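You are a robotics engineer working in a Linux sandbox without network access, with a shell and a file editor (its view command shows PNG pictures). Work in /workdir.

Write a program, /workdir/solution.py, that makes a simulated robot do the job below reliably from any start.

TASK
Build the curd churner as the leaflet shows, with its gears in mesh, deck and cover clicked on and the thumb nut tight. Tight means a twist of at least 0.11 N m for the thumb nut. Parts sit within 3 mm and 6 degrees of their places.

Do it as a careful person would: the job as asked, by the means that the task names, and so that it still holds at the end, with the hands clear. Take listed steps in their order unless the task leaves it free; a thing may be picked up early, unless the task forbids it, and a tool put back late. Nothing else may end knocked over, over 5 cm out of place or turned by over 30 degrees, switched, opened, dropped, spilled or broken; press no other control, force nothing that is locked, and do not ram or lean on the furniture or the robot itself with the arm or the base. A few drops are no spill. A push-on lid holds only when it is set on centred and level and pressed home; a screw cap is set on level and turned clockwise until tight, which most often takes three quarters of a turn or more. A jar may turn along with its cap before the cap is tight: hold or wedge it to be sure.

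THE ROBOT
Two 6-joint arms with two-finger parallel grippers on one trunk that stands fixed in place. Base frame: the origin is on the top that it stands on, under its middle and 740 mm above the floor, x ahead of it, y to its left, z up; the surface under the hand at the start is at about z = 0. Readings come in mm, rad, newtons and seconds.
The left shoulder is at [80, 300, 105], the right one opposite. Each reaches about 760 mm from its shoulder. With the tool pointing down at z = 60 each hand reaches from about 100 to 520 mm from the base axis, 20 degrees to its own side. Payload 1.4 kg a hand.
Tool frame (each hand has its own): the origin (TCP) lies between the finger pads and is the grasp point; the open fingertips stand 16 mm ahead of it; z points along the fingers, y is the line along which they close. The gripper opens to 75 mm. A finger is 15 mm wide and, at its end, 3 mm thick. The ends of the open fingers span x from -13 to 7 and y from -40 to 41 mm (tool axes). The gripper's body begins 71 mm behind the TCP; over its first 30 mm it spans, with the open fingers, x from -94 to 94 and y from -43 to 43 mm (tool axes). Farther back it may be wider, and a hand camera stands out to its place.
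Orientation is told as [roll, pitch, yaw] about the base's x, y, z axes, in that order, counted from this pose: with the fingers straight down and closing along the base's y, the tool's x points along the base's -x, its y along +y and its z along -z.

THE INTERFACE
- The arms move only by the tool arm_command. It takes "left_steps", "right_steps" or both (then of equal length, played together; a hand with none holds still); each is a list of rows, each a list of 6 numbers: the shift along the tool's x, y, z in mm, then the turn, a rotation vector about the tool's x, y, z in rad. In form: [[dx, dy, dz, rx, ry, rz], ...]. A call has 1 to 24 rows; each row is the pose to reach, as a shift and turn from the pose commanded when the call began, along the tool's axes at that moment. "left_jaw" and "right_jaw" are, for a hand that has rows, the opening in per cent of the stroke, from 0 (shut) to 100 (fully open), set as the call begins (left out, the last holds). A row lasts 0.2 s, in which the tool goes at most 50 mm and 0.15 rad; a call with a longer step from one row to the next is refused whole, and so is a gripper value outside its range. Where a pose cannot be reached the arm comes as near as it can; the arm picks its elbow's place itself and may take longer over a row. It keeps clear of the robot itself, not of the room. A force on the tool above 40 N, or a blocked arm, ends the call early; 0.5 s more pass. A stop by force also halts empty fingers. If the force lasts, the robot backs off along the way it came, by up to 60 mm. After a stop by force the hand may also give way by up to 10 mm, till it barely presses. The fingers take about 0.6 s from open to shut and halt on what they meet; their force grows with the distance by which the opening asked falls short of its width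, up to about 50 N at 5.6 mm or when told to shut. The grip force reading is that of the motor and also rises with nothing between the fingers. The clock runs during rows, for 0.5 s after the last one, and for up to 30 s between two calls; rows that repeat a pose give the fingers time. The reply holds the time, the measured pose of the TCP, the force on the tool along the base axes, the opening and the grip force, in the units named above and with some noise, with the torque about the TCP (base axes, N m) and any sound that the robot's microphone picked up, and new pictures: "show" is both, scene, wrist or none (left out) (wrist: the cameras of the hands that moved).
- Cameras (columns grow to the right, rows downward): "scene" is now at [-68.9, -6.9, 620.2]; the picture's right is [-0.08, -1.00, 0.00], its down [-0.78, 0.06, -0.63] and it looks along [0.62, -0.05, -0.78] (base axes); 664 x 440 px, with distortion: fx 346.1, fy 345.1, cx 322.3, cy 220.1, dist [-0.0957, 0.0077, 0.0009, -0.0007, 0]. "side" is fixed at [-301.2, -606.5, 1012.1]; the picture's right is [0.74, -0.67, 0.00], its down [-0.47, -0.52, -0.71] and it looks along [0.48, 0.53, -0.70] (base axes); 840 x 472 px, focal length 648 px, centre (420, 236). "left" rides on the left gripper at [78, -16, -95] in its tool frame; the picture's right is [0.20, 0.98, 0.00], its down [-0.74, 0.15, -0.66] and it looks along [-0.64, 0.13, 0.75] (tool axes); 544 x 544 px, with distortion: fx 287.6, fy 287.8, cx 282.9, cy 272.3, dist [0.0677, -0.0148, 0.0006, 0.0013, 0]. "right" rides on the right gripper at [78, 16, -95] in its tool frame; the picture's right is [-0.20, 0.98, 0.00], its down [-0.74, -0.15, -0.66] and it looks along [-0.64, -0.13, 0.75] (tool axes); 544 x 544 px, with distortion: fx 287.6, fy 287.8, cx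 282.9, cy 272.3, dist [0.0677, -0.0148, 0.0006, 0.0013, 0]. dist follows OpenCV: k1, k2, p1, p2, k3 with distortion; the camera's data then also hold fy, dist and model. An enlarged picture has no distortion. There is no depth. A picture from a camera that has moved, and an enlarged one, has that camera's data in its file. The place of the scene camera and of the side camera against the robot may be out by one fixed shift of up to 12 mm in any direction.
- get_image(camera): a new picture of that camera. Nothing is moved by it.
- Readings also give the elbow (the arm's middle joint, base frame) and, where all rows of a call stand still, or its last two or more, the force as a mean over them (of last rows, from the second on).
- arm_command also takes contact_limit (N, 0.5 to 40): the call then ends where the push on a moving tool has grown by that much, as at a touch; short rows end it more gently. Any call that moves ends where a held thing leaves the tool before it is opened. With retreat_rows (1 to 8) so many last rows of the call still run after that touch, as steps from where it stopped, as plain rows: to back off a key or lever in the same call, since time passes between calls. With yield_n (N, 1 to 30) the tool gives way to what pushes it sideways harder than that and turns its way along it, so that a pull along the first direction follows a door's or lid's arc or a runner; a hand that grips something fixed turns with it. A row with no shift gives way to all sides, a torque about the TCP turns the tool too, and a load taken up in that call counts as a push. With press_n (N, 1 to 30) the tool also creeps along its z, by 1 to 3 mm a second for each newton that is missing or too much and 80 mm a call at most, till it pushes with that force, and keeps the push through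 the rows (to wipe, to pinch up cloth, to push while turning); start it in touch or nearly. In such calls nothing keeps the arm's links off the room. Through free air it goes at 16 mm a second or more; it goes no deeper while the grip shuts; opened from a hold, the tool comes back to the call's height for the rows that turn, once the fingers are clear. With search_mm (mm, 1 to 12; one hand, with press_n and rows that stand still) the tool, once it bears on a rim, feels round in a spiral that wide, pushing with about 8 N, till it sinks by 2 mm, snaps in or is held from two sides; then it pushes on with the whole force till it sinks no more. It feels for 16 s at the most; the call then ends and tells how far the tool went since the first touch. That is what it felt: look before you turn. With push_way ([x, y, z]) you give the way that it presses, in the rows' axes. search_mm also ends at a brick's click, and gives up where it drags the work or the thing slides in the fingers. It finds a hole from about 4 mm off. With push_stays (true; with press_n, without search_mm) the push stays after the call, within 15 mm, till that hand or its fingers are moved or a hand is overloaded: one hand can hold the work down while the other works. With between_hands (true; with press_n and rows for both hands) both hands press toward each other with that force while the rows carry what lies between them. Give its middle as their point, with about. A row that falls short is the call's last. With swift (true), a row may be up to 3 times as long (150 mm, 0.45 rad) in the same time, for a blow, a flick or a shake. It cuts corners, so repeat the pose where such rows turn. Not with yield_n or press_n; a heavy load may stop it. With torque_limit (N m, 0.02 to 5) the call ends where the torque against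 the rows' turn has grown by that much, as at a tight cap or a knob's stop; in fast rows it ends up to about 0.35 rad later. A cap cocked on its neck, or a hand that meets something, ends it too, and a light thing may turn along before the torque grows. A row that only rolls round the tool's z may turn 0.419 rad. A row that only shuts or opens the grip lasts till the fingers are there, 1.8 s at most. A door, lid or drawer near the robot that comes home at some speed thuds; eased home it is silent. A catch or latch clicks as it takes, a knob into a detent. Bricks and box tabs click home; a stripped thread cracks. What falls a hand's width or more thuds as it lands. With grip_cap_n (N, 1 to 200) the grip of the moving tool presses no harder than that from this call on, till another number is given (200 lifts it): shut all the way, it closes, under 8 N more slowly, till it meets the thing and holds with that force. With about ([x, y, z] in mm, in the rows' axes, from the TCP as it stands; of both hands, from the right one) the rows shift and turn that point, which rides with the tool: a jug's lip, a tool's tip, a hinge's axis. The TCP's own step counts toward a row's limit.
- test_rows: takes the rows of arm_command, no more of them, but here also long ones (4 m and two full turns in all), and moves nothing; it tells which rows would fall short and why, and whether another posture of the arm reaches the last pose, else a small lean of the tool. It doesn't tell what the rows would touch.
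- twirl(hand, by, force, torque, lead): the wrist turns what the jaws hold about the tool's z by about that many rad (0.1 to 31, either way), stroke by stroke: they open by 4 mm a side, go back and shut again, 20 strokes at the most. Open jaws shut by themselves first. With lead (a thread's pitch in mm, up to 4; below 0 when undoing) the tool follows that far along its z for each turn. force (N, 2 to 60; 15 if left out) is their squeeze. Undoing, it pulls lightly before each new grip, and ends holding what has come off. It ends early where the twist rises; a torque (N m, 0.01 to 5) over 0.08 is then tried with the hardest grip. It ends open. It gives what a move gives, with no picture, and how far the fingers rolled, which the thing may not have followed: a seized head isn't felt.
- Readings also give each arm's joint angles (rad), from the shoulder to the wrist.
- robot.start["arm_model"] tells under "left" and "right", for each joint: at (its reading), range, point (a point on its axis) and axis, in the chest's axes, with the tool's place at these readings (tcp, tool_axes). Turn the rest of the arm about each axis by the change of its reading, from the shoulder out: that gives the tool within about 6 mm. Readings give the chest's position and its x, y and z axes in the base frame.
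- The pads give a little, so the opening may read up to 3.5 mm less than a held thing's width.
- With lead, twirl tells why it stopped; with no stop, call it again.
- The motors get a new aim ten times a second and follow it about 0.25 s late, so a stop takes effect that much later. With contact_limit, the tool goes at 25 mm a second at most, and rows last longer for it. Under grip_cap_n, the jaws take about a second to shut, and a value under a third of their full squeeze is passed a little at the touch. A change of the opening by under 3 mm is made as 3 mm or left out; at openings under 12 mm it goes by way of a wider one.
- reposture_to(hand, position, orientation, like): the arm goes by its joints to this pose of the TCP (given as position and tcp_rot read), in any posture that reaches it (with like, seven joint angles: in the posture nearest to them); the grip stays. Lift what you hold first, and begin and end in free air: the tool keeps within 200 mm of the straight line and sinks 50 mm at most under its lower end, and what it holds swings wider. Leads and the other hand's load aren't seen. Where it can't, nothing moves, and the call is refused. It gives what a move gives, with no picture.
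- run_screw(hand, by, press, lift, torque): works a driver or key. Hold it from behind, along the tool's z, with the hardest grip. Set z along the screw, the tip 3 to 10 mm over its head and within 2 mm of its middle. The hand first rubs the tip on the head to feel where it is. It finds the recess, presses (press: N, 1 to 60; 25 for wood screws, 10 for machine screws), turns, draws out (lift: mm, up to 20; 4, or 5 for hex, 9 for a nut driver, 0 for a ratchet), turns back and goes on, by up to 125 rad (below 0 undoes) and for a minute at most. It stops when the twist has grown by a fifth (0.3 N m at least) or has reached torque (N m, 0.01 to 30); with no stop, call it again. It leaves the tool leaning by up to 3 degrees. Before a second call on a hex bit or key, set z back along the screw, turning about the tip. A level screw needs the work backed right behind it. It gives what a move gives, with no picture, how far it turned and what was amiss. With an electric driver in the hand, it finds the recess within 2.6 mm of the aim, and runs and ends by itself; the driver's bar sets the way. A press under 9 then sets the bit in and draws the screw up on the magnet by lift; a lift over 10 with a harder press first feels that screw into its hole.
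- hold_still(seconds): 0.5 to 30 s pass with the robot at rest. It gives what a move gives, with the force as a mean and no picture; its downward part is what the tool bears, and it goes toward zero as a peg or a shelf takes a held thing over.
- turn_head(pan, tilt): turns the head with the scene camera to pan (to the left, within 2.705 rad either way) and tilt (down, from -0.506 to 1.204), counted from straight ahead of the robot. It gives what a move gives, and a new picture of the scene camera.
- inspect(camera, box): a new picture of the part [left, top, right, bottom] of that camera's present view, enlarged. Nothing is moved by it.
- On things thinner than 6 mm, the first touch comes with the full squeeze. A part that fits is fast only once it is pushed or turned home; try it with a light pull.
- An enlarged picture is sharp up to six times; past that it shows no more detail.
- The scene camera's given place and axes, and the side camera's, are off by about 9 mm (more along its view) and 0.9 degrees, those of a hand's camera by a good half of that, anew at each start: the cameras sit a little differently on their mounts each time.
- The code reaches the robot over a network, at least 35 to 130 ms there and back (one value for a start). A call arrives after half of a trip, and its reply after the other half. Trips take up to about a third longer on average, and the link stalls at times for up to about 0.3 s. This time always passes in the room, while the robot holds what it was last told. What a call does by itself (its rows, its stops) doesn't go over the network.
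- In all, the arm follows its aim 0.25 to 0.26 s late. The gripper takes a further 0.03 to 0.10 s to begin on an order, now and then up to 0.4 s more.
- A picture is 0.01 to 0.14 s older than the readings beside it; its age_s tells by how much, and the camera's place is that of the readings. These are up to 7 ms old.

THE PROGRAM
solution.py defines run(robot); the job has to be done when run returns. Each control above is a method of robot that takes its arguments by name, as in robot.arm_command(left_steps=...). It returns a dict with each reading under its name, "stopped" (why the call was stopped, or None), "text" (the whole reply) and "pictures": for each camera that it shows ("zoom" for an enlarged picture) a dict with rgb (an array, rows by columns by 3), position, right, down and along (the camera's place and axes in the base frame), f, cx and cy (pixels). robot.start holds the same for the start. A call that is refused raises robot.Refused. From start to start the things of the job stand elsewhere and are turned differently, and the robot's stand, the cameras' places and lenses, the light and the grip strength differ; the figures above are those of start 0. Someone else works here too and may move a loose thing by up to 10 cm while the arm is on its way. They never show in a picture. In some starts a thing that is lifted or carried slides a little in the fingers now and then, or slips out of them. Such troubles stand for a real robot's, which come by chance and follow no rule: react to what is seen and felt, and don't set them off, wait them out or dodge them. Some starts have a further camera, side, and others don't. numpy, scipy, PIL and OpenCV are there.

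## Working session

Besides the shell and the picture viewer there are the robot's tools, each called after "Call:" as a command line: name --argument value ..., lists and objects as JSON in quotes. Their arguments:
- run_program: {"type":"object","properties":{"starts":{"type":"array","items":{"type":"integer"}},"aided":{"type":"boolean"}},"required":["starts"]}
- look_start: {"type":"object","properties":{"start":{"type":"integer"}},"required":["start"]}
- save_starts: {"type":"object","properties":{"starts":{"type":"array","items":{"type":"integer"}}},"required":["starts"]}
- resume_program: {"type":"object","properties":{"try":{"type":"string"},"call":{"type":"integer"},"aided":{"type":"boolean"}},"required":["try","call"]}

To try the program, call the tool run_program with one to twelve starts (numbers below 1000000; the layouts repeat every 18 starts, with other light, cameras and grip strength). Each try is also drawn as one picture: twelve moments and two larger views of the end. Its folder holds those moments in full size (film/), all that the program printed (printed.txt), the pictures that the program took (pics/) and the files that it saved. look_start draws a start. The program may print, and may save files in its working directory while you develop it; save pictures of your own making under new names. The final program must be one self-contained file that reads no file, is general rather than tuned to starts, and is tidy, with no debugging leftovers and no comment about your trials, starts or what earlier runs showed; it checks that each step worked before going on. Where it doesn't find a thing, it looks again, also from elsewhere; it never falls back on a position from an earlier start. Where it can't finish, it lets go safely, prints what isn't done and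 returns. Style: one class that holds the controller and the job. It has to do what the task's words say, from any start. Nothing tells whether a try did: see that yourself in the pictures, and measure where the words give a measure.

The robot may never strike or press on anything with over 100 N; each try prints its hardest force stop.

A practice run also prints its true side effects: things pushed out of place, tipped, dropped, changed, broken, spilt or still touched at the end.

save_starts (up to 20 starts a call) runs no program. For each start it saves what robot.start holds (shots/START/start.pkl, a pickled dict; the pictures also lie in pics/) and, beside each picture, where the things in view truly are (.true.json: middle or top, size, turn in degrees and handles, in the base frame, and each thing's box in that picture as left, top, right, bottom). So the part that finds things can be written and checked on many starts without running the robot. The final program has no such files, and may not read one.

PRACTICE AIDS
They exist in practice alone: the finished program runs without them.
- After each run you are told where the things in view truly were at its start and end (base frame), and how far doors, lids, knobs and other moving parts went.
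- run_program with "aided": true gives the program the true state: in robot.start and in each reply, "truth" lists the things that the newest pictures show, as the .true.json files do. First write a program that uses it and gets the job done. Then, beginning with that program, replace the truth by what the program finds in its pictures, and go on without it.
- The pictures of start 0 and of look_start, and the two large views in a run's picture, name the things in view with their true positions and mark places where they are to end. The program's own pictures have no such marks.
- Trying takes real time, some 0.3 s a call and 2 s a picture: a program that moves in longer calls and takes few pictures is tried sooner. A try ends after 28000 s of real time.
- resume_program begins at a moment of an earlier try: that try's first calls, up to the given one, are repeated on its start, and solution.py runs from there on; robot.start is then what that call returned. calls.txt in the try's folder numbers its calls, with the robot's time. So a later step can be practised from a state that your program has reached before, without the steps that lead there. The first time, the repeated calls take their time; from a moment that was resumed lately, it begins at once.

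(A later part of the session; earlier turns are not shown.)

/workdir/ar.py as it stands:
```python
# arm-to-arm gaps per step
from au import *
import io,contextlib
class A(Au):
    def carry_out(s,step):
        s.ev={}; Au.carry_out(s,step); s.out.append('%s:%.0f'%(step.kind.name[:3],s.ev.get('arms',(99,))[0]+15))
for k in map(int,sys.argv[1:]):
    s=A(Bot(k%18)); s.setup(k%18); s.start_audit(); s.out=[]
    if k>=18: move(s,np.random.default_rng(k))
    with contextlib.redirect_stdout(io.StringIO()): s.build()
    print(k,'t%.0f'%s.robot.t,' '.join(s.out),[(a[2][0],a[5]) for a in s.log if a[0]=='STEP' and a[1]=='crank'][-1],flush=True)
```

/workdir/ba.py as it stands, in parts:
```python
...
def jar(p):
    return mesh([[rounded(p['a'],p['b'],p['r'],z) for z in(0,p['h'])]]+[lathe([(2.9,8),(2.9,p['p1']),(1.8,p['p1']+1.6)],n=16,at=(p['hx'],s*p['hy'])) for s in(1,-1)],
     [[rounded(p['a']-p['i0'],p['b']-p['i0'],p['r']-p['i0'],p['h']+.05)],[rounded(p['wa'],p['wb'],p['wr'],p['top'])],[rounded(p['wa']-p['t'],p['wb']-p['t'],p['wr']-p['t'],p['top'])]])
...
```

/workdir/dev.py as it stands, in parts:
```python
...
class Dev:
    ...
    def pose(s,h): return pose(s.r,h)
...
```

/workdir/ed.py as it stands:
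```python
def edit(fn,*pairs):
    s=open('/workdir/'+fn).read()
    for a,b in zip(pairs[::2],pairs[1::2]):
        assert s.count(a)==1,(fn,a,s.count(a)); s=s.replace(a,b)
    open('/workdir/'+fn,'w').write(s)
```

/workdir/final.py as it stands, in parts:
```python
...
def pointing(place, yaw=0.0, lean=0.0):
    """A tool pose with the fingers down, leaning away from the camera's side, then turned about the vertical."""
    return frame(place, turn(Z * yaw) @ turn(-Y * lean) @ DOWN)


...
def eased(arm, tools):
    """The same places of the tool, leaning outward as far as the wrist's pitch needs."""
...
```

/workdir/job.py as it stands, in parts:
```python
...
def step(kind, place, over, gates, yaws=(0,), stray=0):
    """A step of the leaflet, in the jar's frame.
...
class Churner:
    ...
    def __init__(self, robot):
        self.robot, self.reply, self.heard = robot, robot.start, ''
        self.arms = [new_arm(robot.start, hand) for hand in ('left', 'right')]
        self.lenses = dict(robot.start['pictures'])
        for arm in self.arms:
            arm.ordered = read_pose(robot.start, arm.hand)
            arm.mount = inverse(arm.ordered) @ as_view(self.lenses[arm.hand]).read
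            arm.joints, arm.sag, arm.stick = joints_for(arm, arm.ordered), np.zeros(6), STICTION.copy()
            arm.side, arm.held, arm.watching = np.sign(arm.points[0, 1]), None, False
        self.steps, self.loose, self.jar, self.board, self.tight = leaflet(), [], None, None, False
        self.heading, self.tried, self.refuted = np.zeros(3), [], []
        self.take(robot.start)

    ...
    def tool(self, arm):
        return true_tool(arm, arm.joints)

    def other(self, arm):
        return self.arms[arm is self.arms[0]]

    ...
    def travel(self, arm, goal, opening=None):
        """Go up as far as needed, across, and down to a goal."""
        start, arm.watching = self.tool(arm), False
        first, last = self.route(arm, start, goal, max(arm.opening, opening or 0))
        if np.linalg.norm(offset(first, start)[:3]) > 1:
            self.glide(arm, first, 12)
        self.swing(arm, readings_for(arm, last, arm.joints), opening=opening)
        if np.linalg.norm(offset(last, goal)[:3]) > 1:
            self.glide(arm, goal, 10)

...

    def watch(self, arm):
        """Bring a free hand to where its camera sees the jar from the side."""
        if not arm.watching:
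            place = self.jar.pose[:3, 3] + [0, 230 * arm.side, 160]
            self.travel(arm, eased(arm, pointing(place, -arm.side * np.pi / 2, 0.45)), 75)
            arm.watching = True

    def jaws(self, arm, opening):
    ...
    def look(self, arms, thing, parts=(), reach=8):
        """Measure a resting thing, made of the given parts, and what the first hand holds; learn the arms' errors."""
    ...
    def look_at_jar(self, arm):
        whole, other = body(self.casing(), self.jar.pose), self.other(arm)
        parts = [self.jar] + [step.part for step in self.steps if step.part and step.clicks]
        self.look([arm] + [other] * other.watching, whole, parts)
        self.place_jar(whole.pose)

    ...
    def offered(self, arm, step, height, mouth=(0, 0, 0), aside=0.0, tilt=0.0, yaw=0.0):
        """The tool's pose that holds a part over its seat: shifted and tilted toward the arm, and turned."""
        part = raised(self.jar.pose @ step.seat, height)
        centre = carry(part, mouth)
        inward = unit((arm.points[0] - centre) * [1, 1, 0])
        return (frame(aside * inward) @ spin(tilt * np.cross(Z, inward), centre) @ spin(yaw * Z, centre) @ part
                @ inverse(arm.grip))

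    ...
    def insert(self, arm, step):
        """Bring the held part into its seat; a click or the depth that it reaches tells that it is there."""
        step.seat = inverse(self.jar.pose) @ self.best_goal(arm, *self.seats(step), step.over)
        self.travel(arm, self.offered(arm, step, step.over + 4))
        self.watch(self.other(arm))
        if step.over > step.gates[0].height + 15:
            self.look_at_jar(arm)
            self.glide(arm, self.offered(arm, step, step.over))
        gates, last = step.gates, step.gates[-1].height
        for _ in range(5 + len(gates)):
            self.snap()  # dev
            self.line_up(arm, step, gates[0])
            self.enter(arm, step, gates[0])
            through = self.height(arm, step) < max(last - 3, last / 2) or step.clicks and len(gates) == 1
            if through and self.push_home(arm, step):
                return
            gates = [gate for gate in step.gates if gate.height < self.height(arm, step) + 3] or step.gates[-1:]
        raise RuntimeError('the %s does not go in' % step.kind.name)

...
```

```bash
cd /workdir && grep -n "watching" job.py && python - <<'E'
from ed import edit
edit('job.py',
'''    def watch(self, arm):
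        """Bring a free hand to where its camera sees the jar from the side."""
        if not arm.watching:
            place = self.jar.pose[:3, 3] + [0, 230 * arm.side, 160]
            self.travel(arm, eased(arm, pointing(place, -arm.side * np.pi / 2, 0.45)), 75)
            arm.watching = True
''','''    def watch(self, arm, away=230):
        """Bring a free hand to where its camera sees the jar from the side, at least so far away."""
        if arm.watching < away:
            place = self.jar.pose[:3, 3] + [0, away * arm.side, 160]
            self.travel(arm, eased(arm, pointing(place, -arm.side * np.pi / 2, 0.45)), 75)
            arm.watching = away
''',
'np.sign(arm.points[0, 1]), None, False','np.sign(arm.points[0, 1]), None, 0',
'start, arm.watching = self.tool(arm), False','start, arm.watching = self.tool(arm), 0',
'self.look([arm] + [other] * other.watching, whole, parts)','self.look([arm, other] if other.watching else [arm], whole, parts)',
'''        self.travel(arm, self.offered(arm, step, step.over + 4))
        self.watch(self.other(arm))
''','''        goal, other = self.offered(arm, step, step.over + 4), self.other(arm)
        away = 280 if other.side * (goal - self.jar.pose)[1, 3] > 40 else 230
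        if other.watching:
            self.watch(other, away)
        self.travel(arm, goal)
        self.watch(other, away)
''')
E
python ar.py 0 8 9 10 > v/s1.txt 2>&1 & python ar.py 11 12 14 17 > v/s2.txt; wait; cat v/s1.txt v/s2.txt; python build.py; cat find.py
```

```text
59:            arm.side, arm.held, arm.watching = np.sign(arm.points[0, 1]), None, False
201:        start, arm.watching = self.tool(arm), False
220:        if not arm.watching:
223:            arm.watching = True
500:        self.look([arm] + [other] * other.watching, whole, parts)
504:        """Measure how a step's part sits on the churner, with the other hand watching.
626:            if not other.watching or other.side * (thing.pose[1, 3] - self.jar.pose[1, 3]) > -40:
0 t840 bea:107 bea:102 dec:73 sma:74 sma:114 big:107 cov:107 cra:90 thu:91 ('l', np.float64(18.6))
8 t820 bea:110 bea:102 dec:71 sma:72 sma:109 big:113 cov:113 cra:75 thu:76 ('l', np.float64(18.6))
9 t843 bea:112 bea:103 dec:73 sma:74 sma:106 big:105 cov:114 cra:77 thu:75 ('l', np.float64(18.6))
10 t927 bea:110 bea:103 dec:72 sma:73 sma:114 big:63 cov:75 cra:76 thu:77 ('l', np.float64(18.6))
11 t833 bea:108 bea:102 dec:79 sma:80 sma:80 big:72 cov:74 cra:81 thu:83 ('l', np.float64(18.6))
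12 t891 bea:112 bea:104 dec:78 sma:79 sma:79 big:77 cov:108 cra:79 thu:80 ('l', np.float64(18.6))
14 t991 bea:113 bea:102 dec:81 sma:82 sma:114 big:87 cov:72 cra:73 thu:87 ('l', np.float64(18.6))
17 t817 bea:106 bea:102 dec:89 sma:94 sma:101 big:109 cov:109 cra:39 thu:102 ('r', np.float64(18.6))
unused [] lines 2027
from shapes import *


def body(kind, pose, info=None):
    """A thing in the picture; with an information matrix, fits may move it from this pose."""
    return Record(kind=kind, shape=kind.shape, pose=pose, guess=pose, info=info, rides=None)


def blind(shape, pose=np.eye(4)):
    """Something that only hides things."""
    return Record(shape=shape, pose=pose, info=None)


def loosen(thing, shift, angle, about=None):
    """Let fits move a thing by about so many mm and degrees, along and about the axes of a given frame."""
    slopes = np.eye(6)
    if about is not None:
        slopes = np.kron(np.eye(2), about[:3, :3].T) @ lever(thing.pose[:3, 3], about[:3, 3])
    thing.guess, thing.info = thing.pose, slopes.T @ spread(shift, angle) @ slopes
    return thing


def levelled(pose, height):
    """The pose set upright at a height."""
    return frame([*pose[:2, 3], height], turn(Z * np.arctan2(pose[1, 0] - pose[0, 1], pose[0, 0] + pose[1, 1])))


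def middle(thing):
    return carry(thing.pose, (thing.kind.hull.min(0) + thing.kind.hull.max(0)) / 2)


def coincide(thing, other):
    return np.linalg.norm(middle(thing) - middle(other)) < 14


def ray(view, pixel):
    return unit(view.rig.pose[:3, :3] @ np.r_[(pixel - view.centre) / view.f, 1])


def at_height(view, pixel, height):
    eye, way = view.rig.pose[:3, 3], ray(view, pixel)
    return eye + way * (height - eye[2]) / way[2]


def stitched(pictures, focal):
    """One picture out of enlarged pictures of the same camera."""
    corners = np.array([(np.array([[0, 0], picture['rgb'].shape[1::-1]]) - [picture['cx'], picture['cy']])
                        * focal / picture['f'] for picture in pictures])
    low, high = corners[:, 0].min(0), corners[:, 1].max(0)
    size = tuple((high - low).astype(int).tolist())
    total, weight = np.zeros((*size[::-1], 3), np.float32), np.zeros(size[::-1], np.float32)
    for picture, corner in zip(pictures, corners[:, 0]):
        scale = focal / picture['f']
        warp = np.c_[scale * np.eye(2), corner - low + (scale - 1) / 2]
        inside = np.pad(np.ones(np.array(picture['rgb'].shape[:2]) - 4, np.float32), 2)
        share = cv2.warpAffine(cv2.distanceTransform(inside.astype(np.uint8), cv2.DIST_C, 3) ** 2, warp, size)
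        total += share[..., None] * cv2.warpAffine(picture['rgb'], warp, size, flags=cv2.INTER_CUBIC)
        weight += share
    return dict(pictures[0], rgb=total / np.maximum(weight, 1e-6)[..., None], f=focal, cx=-low[0], cy=-low[1])


def chroma(view):
    """How red and how yellow each pixel is."""
    tone = np.log(cv2.GaussianBlur(view.rgb.astype(np.float32), (0, 0), 1.0) + 16)
    return tone[..., :2] - tone[..., 1:]


def sampled(view, image, grid):
    """What an image of the view shows at a grid of points."""
    return cv2.remap(image, (project(view, grid) - 0.5).astype(np.float32), None, cv2.INTER_LINEAR)


def find_board(view):
    """The grey board on the wooden top, roughly."""
    cell, best = 4.0, (-np.inf,)
    xs, ys = np.arange(100, 640, cell), np.arange(-540, 640, cell)
    tint = sampled(view, chroma(view), np.stack(np.meshgrid(xs, ys, [BOARD_TOP], indexing='ij'), -1)[:, :, 0])
    grey = np.float32(tint[..., 1] < np.mean(np.percentile(tint[..., 1], [15, 85]))) - 0.5
    for yaw in np.radians(np.arange(-20, 21, 2)) - np.pi / 2:
        spots = np.stack(np.meshgrid(np.arange(-60, 61), np.arange(-115, 116), [0], indexing='ij'), -1)[:, :, 0]
        beyond = (np.abs(cell * spots @ turn(Z * yaw))[..., :2] - [380, 150]).max(-1)
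        score = cv2.filter2D(grey, -1, np.float32((np.abs(beyond) < 20) * -np.sign(beyond)),
                             borderType=cv2.BORDER_CONSTANT)
        row, column = np.unravel_index(score.argmax(), score.shape)
        if score.max() > best[0]:
            best = (score.max(), frame([xs[row], ys[column], BOARD_TOP], turn(Z * yaw)))
    return best[1]


def sight_board(view):
    """The board's pose in the camera's frame, from the four lines at which its grey gives way to the wood."""
    yellow, corners, sides = chroma(view)[..., 1], slab(-380, 380, 150, [0])[0], []
    rough, shifts = carry(find_board(view), corners), np.array(list(product(range(-80, 81, 2), repeat=2)))
    for start, end in zip(rough, np.roll(rough, -1, axis=0)):
        out = unit(np.cross(end - start, Z))
        lines = np.linspace(start + shifts[:, :1] * out, end + shifts[:, 1:] * out, 50, axis=1)[:, 5:-5]
        outer, inner = (sampled(view, yellow, lines + aside * out) for aside in (2.5, -2.5))
        best = lines[np.minimum(outer - inner, 0.3).mean(1).argmax(), [0, -1]]
        sides.append(np.cross(*carry(inverse(view.rig.pose), best)))
    sights = np.cross(sides, np.roll(sides, 1, axis=0))
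    _, angles, place = cv2.solvePnP(corners, sights[:, :2] / sights[:, 2:], np.eye(3), None)
    return frame(place.ravel(), turn(angles))


def work_area(view):
    """The pixels of a view that show the part of the top where the things of the job may lie."""
    pixels = np.stack(np.meshgrid(*map(np.arange, view.size)), -1)
    rays = np.dstack([(pixels - view.centre) / view.f, np.ones(pixels.shape[:2])]) @ view.rig.pose[:3, :3].T
    x, y, height = view.rig.pose[:3, 3] - 10 * Z
    reach = height / np.maximum(-rays[..., 2], 1e-3)
    return np.uint8((np.abs(x + reach * rays[..., 0] - 300) < 245) & (np.abs(y + reach * rays[..., 1] - 50) < 520))


def colour_masks(view, board):
    """Where a view shows each of the parts' colours, judged against the grey of the board."""
    spots = project(view, carry(board.pose, [(x, y, 0) for x in range(-360, 361, 20) for y in range(-130, 131, 20)]))
    columns, rows = spots[((spots > 0) & (spots < view.size)).all(1)].astype(int).T
    tint = chroma(view)
    red, yellow = (tint - (np.median(tint[rows, columns], axis=0) if len(rows) else 0)).transpose(2, 0, 1)
    orange = (red - 0.6 * yellow > 0.14) & (red > 0.24)
    light = cv2.GaussianBlur(view.tone[..., 0], (0, 0), 1.5)
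    bright = cv2.morphologyEx(light, cv2.MORPH_TOPHAT, np.ones((45, 45))) > 0.25
    masks = {'teal': red < -0.2, 'orange': orange, 'yellow': (yellow - 0.5 * red > 0.42) & ~orange,
             'white': (np.hypot(red - 0.07, yellow - 0.125) < 0.07) | bright & (np.hypot(red, yellow) < 0.15)}
    return {name: cv2.morphologyEx(np.uint8(mask), cv2.MORPH_OPEN, np.ones((3, 3))) for name, mask in masks.items()}


def ground(board, points):
    """The height of what lies under the points: the board, or the top that it lies on."""
    local = np.abs(carry(inverse(board.pose), points)[..., :2])
    return BOARD_TOP * (local < [378, 148]).all(-1)


def rest_on_ray(view, thing, pixel, board):
    """Slide a thing along a line of sight till it rests on the board or beside it."""
    around = carry(thing.pose, thing.kind.hull) - middle(thing)
    heights = -around[:, 2].min() + np.linspace(BOARD_TOP, 0, 7)
    places = np.array([at_height(view, pixel, height) for height in heights])
    points = places[:, None] + around
    touching = (points[..., 2] - ground(board, points)).min(1) < 0.8
    return frame(places[touching.argmax()] - middle(thing)) @ thing.pose


def resting_turns(kind, place, board, fallen):
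    """The ways that a thing of this kind may be turned as it lies near a place."""
    def around(count, period=360):
        return tipped(Z, *np.arange(count) * period / count)

    upright = around(*kind.looks)
    turns = upright + [axes @ lying for lying in [*kind.lying, *(kind.fallen if fallen else ())] for axes in around(36)]
    local = carry(inverse(board.pose), place)
    for axis, half in ((0, 380), (1, 150)):
        if abs(abs(local[axis]) - half) < 1.5 * np.abs(kind.shape.points[:, :2]).max() + 5:
            edge = np.cross(Z, board.pose[:3, axis]) * np.sign(local[axis])
            turns += [tilt @ axes for tilt in tipped(edge, *kind.tilts) for axes in upright]
    return turns


def edge_maps(view, low, high, shrink):
    """For a window of a view, shrunk: how clearly each pixel is an edge in each of eight directions."""
    size = np.ceil((high - low) / shrink).astype(int)
    warp = np.c_[np.eye(2), -low].astype(float)
    window = cv2.warpAffine(view.tone, warp, tuple((size * shrink).tolist()), borderMode=cv2.BORDER_REPLICATE)
    window = cv2.GaussianBlur(cv2.resize(window, tuple(size.tolist()), interpolation=cv2.INTER_AREA), (0, 0), 0.5)
    by_x, by_y = cv2.Sobel(window, -1, 1, 0) / 8, cv2.Sobel(window, -1, 0, 1) / 8
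    xx, yy, xy = (by_x ** 2).sum(2), (by_y ** 2).sum(2), (by_x * by_y).sum(2)
    angles = np.arange(8)[:, None, None] * np.pi / 4
    return np.float32((np.cos(angles) * (xx - yy) + np.sin(angles) * 2 * xy) / (xx + yy + 0.03 ** 2))


def match(view, things, reach, blinds=(), grain=1.4):
    """For each of some like guesses: how well its edges fit when shifted by up to so many mm, and that pixel shift."""
    scale = view.f / np.linalg.norm(middle(things[0]) - view.rig.pose[:3, 3])
    shrink = max(1, int(round(grain * scale)))
    span = int(reach * scale / shrink) + 1
    wide = Record(**{**vars(view), 'centre': view.centre + span * shrink, 'size': view.size + 2 * span * shrink})
    edges = [edge_pixels(view, thing.pose, outline(wide, thing, blinds, 1.8 * shrink)) for thing in things]
    spots = np.concatenate([pixels for pixels, _ in edges] + [view.size[None] / 2] * (not len(edges[0][0])))
    low = spots.min(0).astype(int) - (span + 1) * shrink
    maps = edge_maps(view, low, spots.max(0) + (span + 2) * shrink, shrink)
    windows = np.lib.stride_tricks.sliding_window_view(maps, (2 * span + 1,) * 2, axis=(1, 2))
    results = []
    for pixels, normals in edges:
        column, row = ((pixels - low) / shrink).astype(int).T - span
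        way = np.round(np.arctan2(normals[:, 1], normals[:, 0]) * 8 / np.pi).astype(int) % 8
        score = windows[way, row, column].sum(0) / (len(way) + 20)
        best = np.array(np.unravel_index(score.argmax(), score.shape))
        results.append((float(score.max()), (best[::-1] - span) * shrink))
    return results


def matches(view, thing, poses, reach, blinds, grain=1.4):
    """Some poses of a thing, each shifted across the line of sight to where it fits best; the best one first."""
    guesses, eye, shifted = [Record(**{**vars(thing), 'pose': pose}) for pose in poses], view.rig.pose[:3, 3], []
    for guess, (score, shift) in zip(guesses, match(view, guesses, reach, blinds, grain)):
        sight = ray(view, project(view, middle(guess)) + shift)
        shifted.append((score, spin(np.cross(unit(middle(guess) - eye), sight), eye) @ guess.pose))
    return [pose for _, pose in sorted(shifted, key=lambda entry: -entry[0])]


def place_camera(view, thing, seen, reaches, others=(), riders=()):
    """Fit a camera to a thing, from each of some poses that the thing seems to have. Returns the agreement.

    The riders are blinds that move with the camera."""
    rig, start, fits = view.rig, view.rig.pose, []
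    for pose in seen:
        rig.pose = thing.pose @ inverse(pose) @ start
        blinds = [*others, *(blind(rider.shape, rig.pose @ inverse(start) @ rider.pose) for rider in riders)]
        settle([view], [thing], reaches, blinds)
        fits.append((agreement(view, thing, blinds)[0], rig.pose, rig.doubt))
    share, rig.pose, rig.doubt = max(fits, key=lambda fit: fit[0])
    return share


def place_thing(view, thing, poses, reaches, blinds):
    """Fit a thing from each of some poses and keep the best fit. Returns the agreement."""
    fits = []
    for thing.pose in poses:
        settle([view], [thing], reaches, blinds)
        fits.append((agreement(view, thing, blinds)[0], thing.pose, thing.doubt))
    share, thing.pose, thing.doubt = max(fits, key=lambda fit: fit[0])
    return share


def support(views, thing, blinds):
    """How well some views together bear out a thing."""
    shares, counts = np.array([agreement(view, thing, blinds, 6) for view in views]).T
    return shares @ counts / (counts.sum() + 10)


def resolve_aliases(views, thing, reaches, blinds):
    """Of the poses that look almost alike, give a fitted thing the one that the views bear out best."""
    still = [Record(**{**vars(view), 'rig': rig_at(view.rig.pose)}) for view in views]
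    aliases = sorted([frame(), *thing.kind.aliases],
                     key=lambda alias: -support(still, body(thing.kind, thing.pose @ alias), blinds))[:2]
    rivals = [loosen(body(thing.kind, thing.pose @ alias), 1, 2) for alias in aliases]
    for rival in rivals:
        settle(still, [rival], reaches, blinds)
    best = np.argmax([support(still, rival, blinds) for rival in rivals])
    slopes = lever(rivals[best].pose[:3, 3], thing.pose[:3, 3])
    thing.pose, thing.guess, thing.info = rivals[best].pose, thing.guess @ aliases[best], slopes.T @ thing.info @ slopes
    settle(views, [thing], reaches, blinds)


def fit_resting(view, thing, board, blinds):
    """Fit a thing that lies on the board or beside it. Returns its agreement with the view."""
    angles = [6, 6, 8] if thing.pose[2, 2] < 0.999 else [0.1, 0.1, 8]
    settle([view], [loosen(thing, [5, 5, 0.3], angles, frame(middle(thing)))], (3, 2.5, 2, 1.5, 1, 0.7), blinds)
    thing.pose, thing.info = rest_on_ray(view, thing, project(view, middle(thing)), board), None
    return agreement(view, thing, blinds)


def silhouette(view, thing):
    mask, points = np.zeros(view.size[::-1], np.uint8), carry(thing.pose, thing.shape.points)
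    ahead = carry(inverse(view.rig.pose), points)[thing.shape.faces, 2].min(1) > 15
    for corners in np.round(project(view, points)).astype(np.int32)[thing.shape.faces[ahead]]:
        cv2.fillConvexPoly(mask, corners, 1)
    return mask


def best_candidate(view, kind, mask, board, known, refuted, blinds, fallen):
    """The best fit of a kind of thing to any patch of its colour, apart from the known things: (agreement, body).

    Upright poses are favoured, and those that a close look has refuted count for less."""
    fits = [(0.0, 0.0, None)]
    _, _, boxes, centres = cv2.connectedComponentsWithStats(cv2.dilate(mask, np.ones((5, 5))))
    for box, centre in zip(boxes[1:], centres[1:]):
        place = at_height(view, centre, 20)
        grain = np.linalg.norm(place - view.rig.pose[:3, 3]) / view.f
        if not kind.patch[0] < box[4] * grain ** 2 < kind.patch[1]:
            continue
        guesses = [body(kind, frame(axes=axes)) for axes in resting_turns(kind, place, board, fallen)]
        for guess in guesses:
            guess.pose = rest_on_ray(view, guess, centre, board)
            guess.pose = rest_on_ray(view, guess, centre + project(view, middle(guess))
                                     - project(view, carry(guess.pose, kind.mark)), board)
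        size = np.ptp(kind.shape.points, axis=0).max()
        results = match(view, guesses, max(0.3 * size, (box[2:4].max() * grain - 0.6 * size) / 2), blinds)
        order = np.argsort([-score for score, _ in results])
        tilts = np.array([guesses[index].pose[2, 2] for index in order]).round(2)
        for index in {*order[:6], *(index for tilt in set(tilts) for index in order[tilts == tilt][:2])}:
            guess = guesses[index]
            guess.pose = rest_on_ray(view, guess, project(view, middle(guess)) + results[index][1], board)
            share, count = fit_resting(view, guess, board, blinds)
            share -= 0.12 * sum(coincide(guess, thing) and guess.pose[:3, 2] @ thing.pose[:3, 2] > 0.9
                                for thing in refuted)
            if not any(coincide(guess, thing) for thing in known):
                fits.append(((share - 0.465 + 0.065 * guess.pose[2, 2]) * (count * grain) ** 0.7, share, guess))
    return max(fits, key=lambda fit: fit[0])[1:]
```

```bash
cd /workdir && cp final.py solution.py && cp final.py final_054.py && python -c "import ast;ast.parse(open('solution.py').read())" && grep -n "note(\|show(\|snap(\|open(" solution.py
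```

```text
(no output)
```

Call:
run_program --starts '[127,130,132,137,139,142,144,152,153,154,156,158]'

```text
start 127: the program ran to its end; ended at 916 s after 575 calls; force stops 0; side effects: none; picture: runs/054_start127/film.png
truly, at the start (base frame, mm): churner beater middle [286.0, 263.0, 51.0], turned 52.0 degrees; small gear middle [212.0, -103.0, 13.0], turned 63.0 degrees; churner beater middle [227.0, 7.0, 51.0], turned 138.0 degrees; small gear middle [210.0, -318.0, 9.0], turned -63.0 degrees; big gear middle [201.0, -232.0, 27.0], turned -39.0 degrees; churner crank middle [186.0, 205.0, 15.0], turned -58.0 degrees; gear deck middle [466.0, -39.0, 43.0], turned 93.0 degrees; gear cover middle [467.0, -204.0, 18.0], turned 6.0 degrees; thumb nut middle [480.0, -292.0, 17.0], turned 130.0 degrees; churner jar middle [345.0, -10.0, 44.0], turned -90.0 degrees; blue stock tumbler middle [585.0, 525.0, 45.0], turned 90.0 degrees; churner work board middle [375.0, -10.0, 12.0], turned -90.0 degrees; yellow stock tumbler middle [685.0, 455.0, 45.0], turned 90.0 degrees; purple stock tumbler middle [680.0, -475.0, 45.0], turned 90.0 degrees; churner leaflet middle [645.0, -37.0, 133.0], turned -88.0 degrees; green stock tumbler middle [670.0, 540.0, 45.0], turned 90.0 degrees
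truly, at the end (base frame, mm): churner beater middle [328.0, 8.0, 58.0], turned -16.0 degrees; small gear middle [363.0, 8.0, 92.0], turned -75.0 degrees; churner beater middle [363.0, 8.0, 58.0], turned 106.0 degrees; small gear middle [327.0, 8.0, 92.0], turned -21.0 degrees; big gear middle [345.0, -26.0, 106.0], turned 148.0 degrees; churner crank middle [345.0, -52.0, 131.0], turned -90.0 degrees; gear deck middle [345.0, -12.0, 107.0], turned -90.0 degrees; gear cover middle [345.0, -12.0, 108.0], turned -91.0 degrees; thumb nut middle [345.0, -26.0, 137.0], turned 173.0 degrees
The churner is built and its thumb nut is tight.

start 130: the program ran to its end; ended at 1075 s after 621 calls; force stops 0; side effects: none; picture: runs/054_start130/film.png
truly, at the start (base frame, mm): churner beater middle [96.0, 84.0, 12.0], turned 81.0 degrees; small gear middle [221.0, 172.0, 18.0], turned -143.0 degrees; churner beater middle [252.0, 488.0, 12.0], turned 179.0 degrees; small gear middle [147.0, -177.0, 9.0], turned -175.0 degrees; big gear middle [177.0, 9.0, 32.0], turned 12.0 degrees; churner crank middle [209.0, 363.0, 24.0], turned 178.0 degrees; gear deck middle [376.0, 252.0, 43.0], turned 73.0 degrees; gear cover middle [410.0, -93.0, 18.0], turned -72.0 degrees; thumb nut middle [383.0, -213.0, 17.0], turned -151.0 degrees; purple stock tumbler middle [630.0, -425.0, 45.0], turned 90.0 degrees; churner work board middle [325.0, 40.0, 12.0], turned -90.0 degrees; churner jar middle [295.0, 40.0, 44.0], turned -90.0 degrees; churner leaflet middle [597.0, 67.0, 133.0], turned -91.0 degrees; blue stock tumbler middle [535.0, 575.0, 45.0], turned 90.0 degrees; red stock tumbler middle [625.0, -510.0, 45.0], turned 90.0 degrees; yellow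 stock tumbler middle [635.0, 505.0, 45.0], turned 90.0 degrees
truly, at the end (base frame, mm): churner beater middle [276.0, 52.0, 58.0], turned 115.0 degrees; small gear middle [312.0, 52.0, 92.0], turned -151.0 degrees; churner beater middle [312.0, 52.0, 58.0], turned 29.0 degrees; small gear middle [276.0, 52.0, 92.0], turned -65.0 degrees; big gear middle [294.0, 18.0, 106.0], turned 30.0 degrees; churner crank middle [294.0, -7.0, 131.0], turned -92.0 degrees; gear deck middle [294.0, 32.0, 107.0], turned -90.0 degrees; gear cover middle [294.0, 32.0, 108.0], turned -90.0 degrees; thumb nut middle [294.0, 18.0, 137.0], turned -123.0 degrees
The churner is built and its thumb nut is tight.

start 132: the program ran to its end; ended at 898 s after 540 calls; force stops 0; side effects: none; picture: runs/054_start132/film.png
truly, at the start (base frame, mm): churner beater middle [235.0, -100.0, 51.0], turned -60.0 degrees; small gear middle [310.0, -366.0, 18.0], turned 56.0 degrees; churner beater middle [248.0, 269.0, 51.0], turned -117.0 degrees; small gear middle [217.0, -235.0, 14.0], turned 61.0 degrees; big gear middle [229.0, -340.0, 32.0], turned 86.0 degrees; churner crank middle [293.0, 362.0, 24.0], turned -34.0 degrees; gear deck middle [467.0, 153.0, 43.0], turned 77.0 degrees; gear cover middle [464.0, -223.0, 18.0], turned 9.0 degrees; thumb nut middle [476.0, -358.0, 17.0], turned -52.0 degrees; churner jar middle [345.0, -10.0, 44.0], turned -90.0 degrees; blue stock tumbler middle [585.0, 525.0, 45.0], turned 90.0 degrees; churner work board middle [375.0, -10.0, 12.0], turned -90.0 degrees; yellow stock tumbler middle [685.0, 455.0, 45.0], turned 90.0 degrees; purple stock tumbler middle [680.0, -475.0, 45.0], turned 90.0 degrees;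 green stock tumbler middle [670.0, 540.0, 45.0], turned 90.0 degrees; churner leaflet middle [648.0, -10.0, 133.0], turned -90.0 degrees
truly, at the end (base frame, mm): churner beater middle [331.0, 8.0, 58.0], turned -17.0 degrees; small gear middle [367.0, 8.0, 92.0], turned 77.0 degrees; churner beater middle [367.0, 8.0, 58.0], turned 168.0 degrees; small gear middle [331.0, 8.0, 92.0], turned -19.0 degrees; big gear middle [349.0, -26.0, 106.0], turned 93.0 degrees; churner crank middle [350.0, -51.0, 131.0], turned -89.0 degrees; gear deck middle [349.0, -12.0, 107.0], turned -89.0 degrees; gear cover middle [349.0, -12.0, 108.0], turned -89.0 degrees; thumb nut middle [349.0, -26.0, 137.0], turned -22.0 degrees
The churner is built and its thumb nut is tight.

start 137: the program ran to its end; ended at 1013 s after 614 calls; force stops 0; side effects: none; picture: runs/054_start137/film.png
truly, at the start (base frame, mm): churner beater middle [192.0, 105.0, 42.0], turned 139.0 degrees; small gear middle [209.0, -210.0, 9.0], turned 79.0 degrees; churner beater middle [304.0, 229.0, 51.0], turned -2.0 degrees; small gear middle [234.0, -88.0, 18.0], turned -132.0 degrees; big gear middle [216.0, 12.0, 30.0], turned -31.0 degrees; churner crank middle [194.0, 344.0, 15.0], turned 42.0 degrees; gear deck middle [442.0, 275.0, 43.0], turned -91.0 degrees; gear cover middle [353.0, -85.0, 18.0], turned -28.0 degrees; thumb nut middle [406.0, -234.0, 17.0], turned 20.0 degrees; churner jar middle [345.0, 90.0, 44.0], turned -90.0 degrees; churner work board middle [375.0, 90.0, 12.0], turned -90.0 degrees; purple stock tumbler middle [680.0, -375.0, 45.0], turned 90.0 degrees; churner leaflet middle [652.0, 80.0, 133.0], turned -90.0 degrees; red stock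 tumbler middle [675.0, -460.0, 45.0], turned 90.0 degrees; blue stock tumbler middle [585.0, 625.0, 45.0], turned 90.0 degrees; yellow stock tumbler middle [685.0, 555.0, 45.0], turned 90.0 degrees
truly, at the end (base frame, mm): churner beater middle [361.0, 108.0, 58.0], turned 118.0 degrees; small gear middle [325.0, 108.0, 92.0], turned 113.0 degrees; churner beater middle [325.0, 108.0, 58.0], turned -70.0 degrees; small gear middle [360.0, 108.0, 92.0], turned -60.0 degrees; big gear middle [343.0, 74.0, 106.0], turned 87.0 degrees; churner crank middle [343.0, 48.0, 131.0], turned -91.0 degrees; gear deck middle [343.0, 88.0, 107.0], turned -90.0 degrees; gear cover middle [343.0, 88.0, 108.0], turned -90.0 degrees; thumb nut middle [343.0, 74.0, 137.0], turned 62.0 degrees
The churner is built and its thumb nut is tight.

start 139: the program ran to its end; ended at 978 s after 570 calls; force stops 0; side effects: none; picture: runs/054_start139/film.png
truly, at the start (base frame, mm): churner beater middle [290.0, 353.0, 51.0], turned -20.0 degrees; small gear middle [215.0, -191.0, 14.0], turned -141.0 degrees; churner beater middle [234.0, -115.0, 51.0], turned 57.0 degrees; small gear middle [247.0, -369.0, 18.0], turned -138.0 degrees; big gear middle [242.0, -29.0, 32.0], turned 111.0 degrees; churner crank middle [232.0, 247.0, 24.0], turned -82.0 degrees; gear deck middle [390.0, 150.0, 43.0], turned 28.0 degrees; gear cover middle [436.0, -151.0, 18.0], turned -80.0 degrees; thumb nut middle [452.0, -280.0, 17.0], turned -108.0 degrees; churner jar middle [345.0, -10.0, 44.0], turned -90.0 degrees; blue stock tumbler middle [585.0, 525.0, 45.0], turned 90.0 degrees; churner work board middle [375.0, -10.0, 12.0], turned -90.0 degrees; yellow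 stock tumbler middle [685.0, 455.0, 45.0], turned 90.0 degrees; purple stock tumbler middle [680.0, -475.0, 45.0], turned 90.0 degrees; churner leaflet middle [639.0, -11.0, 133.0], turned -90.0 degrees; green stock tumbler middle [670.0, 540.0, 45.0], turned 90.0 degrees
truly, at the end (base frame, mm): churner beater middle [327.0, 8.0, 58.0], turned -108.0 degrees; small gear middle [327.0, 8.0, 92.0], turned 159.0 degrees; churner beater middle [363.0, 7.0, 58.0], turned 106.0 degrees; small gear middle [363.0, 7.0, 92.0], turned -76.0 degrees; big gear middle [344.0, -27.0, 106.0], turned 148.0 degrees; churner crank middle [344.0, -52.0, 131.0], turned -91.0 degrees; gear deck middle [345.0, -13.0, 107.0], turned -91.0 degrees; gear cover middle [345.0, -13.0, 108.0], turned -91.0 degrees; thumb nut middle [345.0, -27.0, 137.0], turned -63.0 degrees
The churner is built and its thumb nut is tight.

start 142: the program ran to its end; ended at 1001 s after 593 calls; force stops 0; side effects: none; picture: runs/054_start142/film.png
truly, at the start (base frame, mm): churner beater middle [198.0, 139.0, 42.0], turned 101.0 degrees; small gear middle [199.0, 284.0, 9.0], turned 156.0 degrees; churner beater middle [259.0, 255.0, 51.0], turned -157.0 degrees; small gear middle [200.0, 56.0, 9.0], turned 32.0 degrees; big gear middle [217.0, -192.0, 30.0], turned -64.0 degrees; churner crank middle [216.0, 422.0, 22.0], turned -126.0 degrees; gear deck middle [389.0, 311.0, 43.0], turned 179.0 degrees; gear cover middle [391.0, -91.0, 18.0], turned -148.0 degrees; thumb nut middle [386.0, -243.0, 17.0], turned 41.0 degrees; churner jar middle [345.0, 90.0, 44.0], turned -90.0 degrees; churner work board middle [375.0, 90.0, 12.0], turned -90.0 degrees; purple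 stock tumbler middle [680.0, -375.0, 45.0], turned 90.0 degrees; churner leaflet middle [646.0, 86.0, 133.0], turned -90.0 degrees; red stock tumbler middle [675.0, -460.0, 45.0], turned 90.0 degrees; blue stock tumbler middle [585.0, 625.0, 45.0], turned 90.0 degrees; yellow stock tumbler middle [685.0, 555.0, 45.0], turned 90.0 degrees
truly, at the end (base frame, mm): churner beater middle [328.0, 104.0, 58.0], turned 67.0 degrees; small gear middle [328.0, 104.0, 92.0], turned 156.0 degrees; churner beater middle [364.0, 103.0, 58.0], turned 132.0 degrees; small gear middle [364.0, 103.0, 92.0], turned 41.0 degrees; big gear middle [345.0, 69.0, 106.0], turned 32.0 degrees; churner crank middle [345.0, 44.0, 131.0], turned -90.0 degrees; gear deck middle [345.0, 83.0, 107.0], turned -92.0 degrees; gear cover middle [345.0, 83.0, 108.0], turned -92.0 degrees; thumb nut middle [345.0, 69.0, 137.0], turned 85.0 degrees
Trying again: the small gear is not where it was.
The churner is built and its thumb nut is tight.

start 144: the program ran to its end; ended at 993 s after 587 calls; force stops 0; side effects: none; picture: runs/054_start144/film.png
truly, at the start (base frame, mm): churner beater middle [257.0, 190.0, 51.0], turned 103.0 degrees; small gear middle [216.0, -131.0, 14.0], turned -146.0 degrees; churner beater middle [276.0, 260.0, 51.0], turned 71.0 degrees; small gear middle [210.0, -4.0, 9.0], turned -151.0 degrees; big gear middle [308.0, -275.0, 32.0], turned -134.0 degrees; churner crank middle [295.0, 344.0, 24.0], turned 93.0 degrees; gear deck middle [464.0, 263.0, 43.0], turned 75.0 degrees; gear cover middle [378.0, -132.0, 18.0], turned -174.0 degrees; thumb nut middle [423.0, -295.0, 17.0], turned -177.0 degrees; churner jar middle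 [345.0, 40.0, 44.0], turned -90.0 degrees; churner work board middle [375.0, 40.0, 12.0], turned -90.0 degrees; purple stock tumbler middle [680.0, -425.0, 45.0], turned 90.0 degrees; blue stock tumbler middle [585.0, 575.0, 45.0], turned 90.0 degrees; churner leaflet middle [652.0, -38.0, 133.0], turned -90.0 degrees; red stock tumbler middle [675.0, -510.0, 45.0], turned 90.0 degrees; yellow stock tumbler middle [685.0, 505.0, 45.0], turned 90.0 degrees
truly, at the end (base frame, mm): churner beater middle [363.0, 58.0, 58.0], turned 44.0 degrees; small gear middle [328.0, 57.0, 92.0], turned 7.0 degrees; churner beater middle [328.0, 57.0, 58.0], turned 10.0 degrees; small gear middle [363.0, 57.0, 92.0], turned -139.0 degrees; big gear middle [346.0, 24.0, 106.0], turned -88.0 degrees; churner crank middle [346.0, -2.0, 131.0], turned -90.0 degrees; gear deck middle [346.0, 37.0, 107.0], turned -89.0 degrees; gear cover middle [346.0, 37.0, 108.0], turned -89.0 degrees; thumb nut middle [346.0, 23.0, 137.0], turned -140.0 degrees
The churner is built and its thumb nut is tight.

start 152: the program ran to its end; ended at 987 s after 586 calls; force stops 0; side effects: none; picture: runs/054_start152/film.png
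truly, at the start (base frame, mm): churner beater middle [261.0, 103.0, 51.0], turned 46.0 degrees; small gear middle [235.0, 188.0, 18.0], turned 163.0 degrees; churner beater middle [239.0, 394.0, 51.0], turned 47.0 degrees; small gear middle [231.0, 35.0, 18.0], turned -132.0 degrees; big gear middle [244.0, -200.0, 32.0], turned 36.0 degrees; churner crank middle [210.0, 278.0, 21.0], turned -19.0 degrees; gear deck middle [342.0, 272.0, 43.0], turned 69.0 degrees; gear cover middle [374.0, -134.0, 18.0], turned -29.0 degrees; thumb nut middle [469.0, -247.0, 17.0], turned -50.0 degrees; churner jar middle [345.0, 90.0, 44.0], turned -90.0 degrees; churner work board middle [375.0, 90.0, 12.0], turned -90.0 degrees; purple stock tumbler middle [680.0, -375.0, 45.0], turned 90.0 degrees; churner leaflet middle [648.0, 90.0, 133.0], turned -90.0 degrees; red stock tumbler middle [675.0, -460.0, 45.0], turned 90.0 degrees; blue stock tumbler middle [585.0, 625.0, 45.0], turned 90.0 degrees; yellow stock tumbler middle [685.0, 555.0, 45.0], turned 90.0 degrees
truly, at the end (base frame, mm): churner beater middle [330.0, 103.0, 58.0], turned 37.0 degrees; small gear middle [330.0, 103.0, 92.0], turned 32.0 degrees; churner beater middle [366.0, 99.0, 58.0], turned -80.0 degrees; small gear middle [366.0, 99.0, 92.0], turned -82.0 degrees; big gear middle [345.0, 67.0, 106.0], turned 86.0 degrees; churner crank middle [343.0, 42.0, 131.0], turned -95.0 degrees; gear deck middle [346.0, 81.0, 107.0], turned -96.0 degrees; gear cover middle [346.0, 81.0, 108.0], turned -96.0 degrees; thumb nut middle [345.0, 67.0, 137.0], turned -11.0 degrees
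The churner is built and its thumb nut is tight.

start 153: the program ran to its end; ended at 996 s after 611 calls; force stops 0; side effects: none; picture: runs/054_start153/film.png
truly, at the start (base frame, mm): churner beater middle [256.0, 30.0, 51.0], turned -143.0 degrees; small gear middle [250.0, 223.0, 18.0], turned 24.0 degrees; churner beater middle [257.0, 421.0, 51.0], turned 118.0 degrees; small gear middle [205.0, -135.0, 9.0], turned -95.0 degrees; big gear middle [229.0, -243.0, 32.0], turned -56.0 degrees; churner crank middle [189.0, 155.0, 15.0], turned 20.0 degrees; gear deck middle [413.0, 277.0, 43.0], turned -54.0 degrees; gear cover middle [454.0, -126.0, 18.0], turned -140.0 degrees; thumb nut middle [413.0, -305.0, 13.0], turned 25.0 degrees; churner jar middle [345.0, 90.0, 44.0], turned -90.0 degrees; churner work board middle [375.0, 90.0, 12.0], turned -90.0 degrees; purple stock tumbler middle [680.0, -375.0, 45.0], turned 90.0 degrees; churner leaflet middle [652.0, 115.0, 133.0], turned -90.0 degrees; red stock tumbler middle [675.0, -460.0, 45.0], turned 90.0 degrees; blue stock tumbler middle [585.0, 625.0, 45.0], turned 90.0 degrees; yellow stock tumbler middle [685.0, 555.0, 45.0], turned 90.0 degrees
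truly, at the end (base frame, mm): churner beater middle [328.0, 107.0, 58.0], turned -169.0 degrees; small gear middle [363.0, 106.0, 92.0], turned -16.0 degrees; churner beater middle [363.0, 106.0, 58.0], turned -15.0 degrees; small gear middle [328.0, 107.0, 92.0], turned -84.0 degrees; big gear middle [345.0, 72.0, 106.0], turned -89.0 degrees; churner crank middle [344.0, 47.0, 131.0], turned -91.0 degrees; gear deck middle [345.0, 86.0, 107.0], turned -91.0 degrees; gear cover middle [345.0, 86.0, 108.0], turned -91.0 degrees; thumb nut middle [344.0, 72.0, 137.0], turned -171.0 degrees
The churner is built and its thumb nut is tight.

start 154: the program ran to its end; ended at 1100 s after 653 calls; force stops 0; side effects: none; picture: runs/054_start154/film.png
truly, at the start (base frame, mm): churner beater middle [147.0, 222.0, 12.0], turned 117.0 degrees; small gear middle [301.0, 194.0, 18.0], turned -40.0 degrees; churner beater middle [208.0, 373.0, 42.0], turned 9.0 degrees; small gear middle [236.0, 88.0, 18.0], turned -115.0 degrees; big gear middle [210.0, -171.0, 29.0], turned -150.0 degrees; churner crank middle [310.0, 377.0, 24.0], turned 32.0 degrees; gear deck middle [433.0, 282.0, 43.0], turned 39.0 degrees; gear cover middle [355.0, -63.0, 18.0], turned -70.0 degrees; thumb nut middle [362.0, -255.0, 17.0], turned 160.0 degrees; churner jar middle [345.0, 90.0, 44.0], turned -90.0 degrees; churner work board middle [375.0, 90.0, 12.0], turned -90.0 degrees; purple stock tumbler middle [680.0, -375.0, 45.0], turned 90.0 degrees; churner leaflet middle [645.0, 114.0, 133.0], turned -91.0 degrees; red stock tumbler middle [675.0, -460.0, 45.0], turned 90.0 degrees; blue stock tumbler middle [585.0, 625.0, 45.0], turned 90.0 degrees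; yellow stock tumbler middle [685.0, 555.0, 45.0], turned 90.0 degrees
truly, at the end (base frame, mm): churner beater middle [324.0, 107.0, 58.0], turned 103.0 degrees; small gear middle [324.0, 107.0, 92.0], turned -79.0 degrees; churner beater middle [360.0, 107.0, 58.0], turned -43.0 degrees; small gear middle [360.0, 108.0, 92.0], turned -134.0 degrees; big gear middle [343.0, 73.0, 106.0], turned -31.0 degrees; churner crank middle [343.0, 48.0, 131.0], turned -91.0 degrees; gear deck middle [343.0, 87.0, 107.0], turned -89.0 degrees; gear cover middle [343.0, 87.0, 108.0], turned -90.0 degrees; thumb nut middle [343.0, 73.0, 137.0], turned -150.0 degrees
Trying again: the deck is not where it was.
The churner is built and its thumb nut is tight.

start 156: the program ran to its end; ended at 1032 s after 599 calls; force stops 0; side effects: none; picture: runs/054_start156/film.png
truly, at the start (base frame, mm): churner beater middle [229.0, 139.0, 51.0], turned 148.0 degrees; small gear middle [242.0, -222.0, 18.0], turned 171.0 degrees; churner beater middle [263.0, -87.0, 51.0], turned -165.0 degrees; small gear middle [228.0, -154.0, 18.0], turned -167.0 degrees; big gear middle [306.0, -308.0, 32.0], turned -132.0 degrees; churner crank middle [299.0, 453.0, 11.0], turned -11.0 degrees; gear deck middle [480.0, 40.0, 43.0], turned -83.0 degrees; gear cover middle [446.0, -181.0, 18.0], turned 110.0 degrees; thumb nut middle [396.0, -316.0, 17.0], turned 103.0 degrees; churner jar middle [345.0, 40.0, 44.0], turned -90.0 degrees; churner work board middle [375.0, 40.0, 12.0], turned -90.0 degrees; purple stock tumbler middle [680.0, -425.0, 45.0], turned 90.0 degrees; blue stock tumbler middle [585.0, 575.0, 45.0], turned 90.0 degrees; churner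 leaflet middle [648.0, 40.0, 133.0], turned -90.0 degrees; red stock tumbler middle [675.0, -510.0, 45.0], turned 90.0 degrees; yellow stock tumbler middle [685.0, 505.0, 45.0], turned 90.0 degrees
truly, at the end (base frame, mm): churner beater middle [363.0, 58.0, 58.0], turned 106.0 degrees; small gear middle [327.0, 58.0, 92.0], turned -168.0 degrees; churner beater middle [327.0, 58.0, 58.0], turned -169.0 degrees; small gear middle [363.0, 58.0, 92.0], turned -164.0 degrees; big gear middle [345.0, 24.0, 106.0], turned -91.0 degrees; churner crank middle [344.0, -1.0, 131.0], turned -93.0 degrees; gear deck middle [345.0, 38.0, 107.0], turned -91.0 degrees; gear cover middle [345.0, 38.0, 108.0], turned -91.0 degrees; thumb nut middle [345.0, 24.0, 137.0], turned 165.0 degrees
The churner is built and its thumb nut is tight.

start 158: the program ran to its end; ended at 1128 s after 663 calls; force stops 0; side effects: none; picture: runs/054_start158/film.png
truly, at the start (base frame, mm): churner beater middle [147.0, 356.0, 12.0], turned -114.0 degrees; small gear middle [218.0, 66.0, 14.0], turned 19.0 degrees; churner beater middle [229.0, 215.0, 51.0], turned 51.0 degrees; small gear middle [316.0, -157.0, 18.0], turned -123.0 degrees; big gear middle [243.0, -200.0, 32.0], turned -170.0 degrees; churner crank middle [274.0, 433.0, 24.0], turned -124.0 degrees; gear deck middle [395.0, 219.0, 43.0], turned -78.0 degrees; gear cover middle [473.0, 40.0, 18.0], turned 98.0 degrees; thumb nut middle [472.0, -175.0, 17.0], turned -58.0 degrees; churner jar middle [345.0, 90.0, 44.0], turned -90.0 degrees; churner work board middle [375.0, 90.0, 12.0], turned -90.0 degrees; purple stock tumbler middle [680.0, -375.0, 45.0], turned 90.0 degrees; churner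 leaflet middle [648.0, 90.0, 133.0], turned -90.0 degrees; red stock tumbler middle [675.0, -460.0, 45.0], turned 90.0 degrees; blue stock tumbler middle [585.0, 625.0, 45.0], turned 90.0 degrees; yellow stock tumbler middle [685.0, 555.0, 45.0], turned 90.0 degrees
truly, at the end (base frame, mm): churner beater middle [329.0, 105.0, 58.0], turned -99.0 degrees; small gear middle [365.0, 104.0, 92.0], turned 174.0 degrees; churner beater middle [365.0, 104.0, 58.0], turned -4.0 degrees; small gear middle [329.0, 105.0, 92.0], turned -101.0 degrees; big gear middle [347.0, 70.0, 106.0], turned -150.0 degrees; churner crank middle [346.0, 45.0, 131.0], turned -92.0 degrees; gear deck middle [347.0, 84.0, 107.0], turned -91.0 degrees; gear cover middle [347.0, 84.0, 108.0], turned -93.0 degrees; thumb nut middle [346.0, 70.0, 137.0], turned -16.0 degrees
The churner is built and its thumb nut is tight.
```

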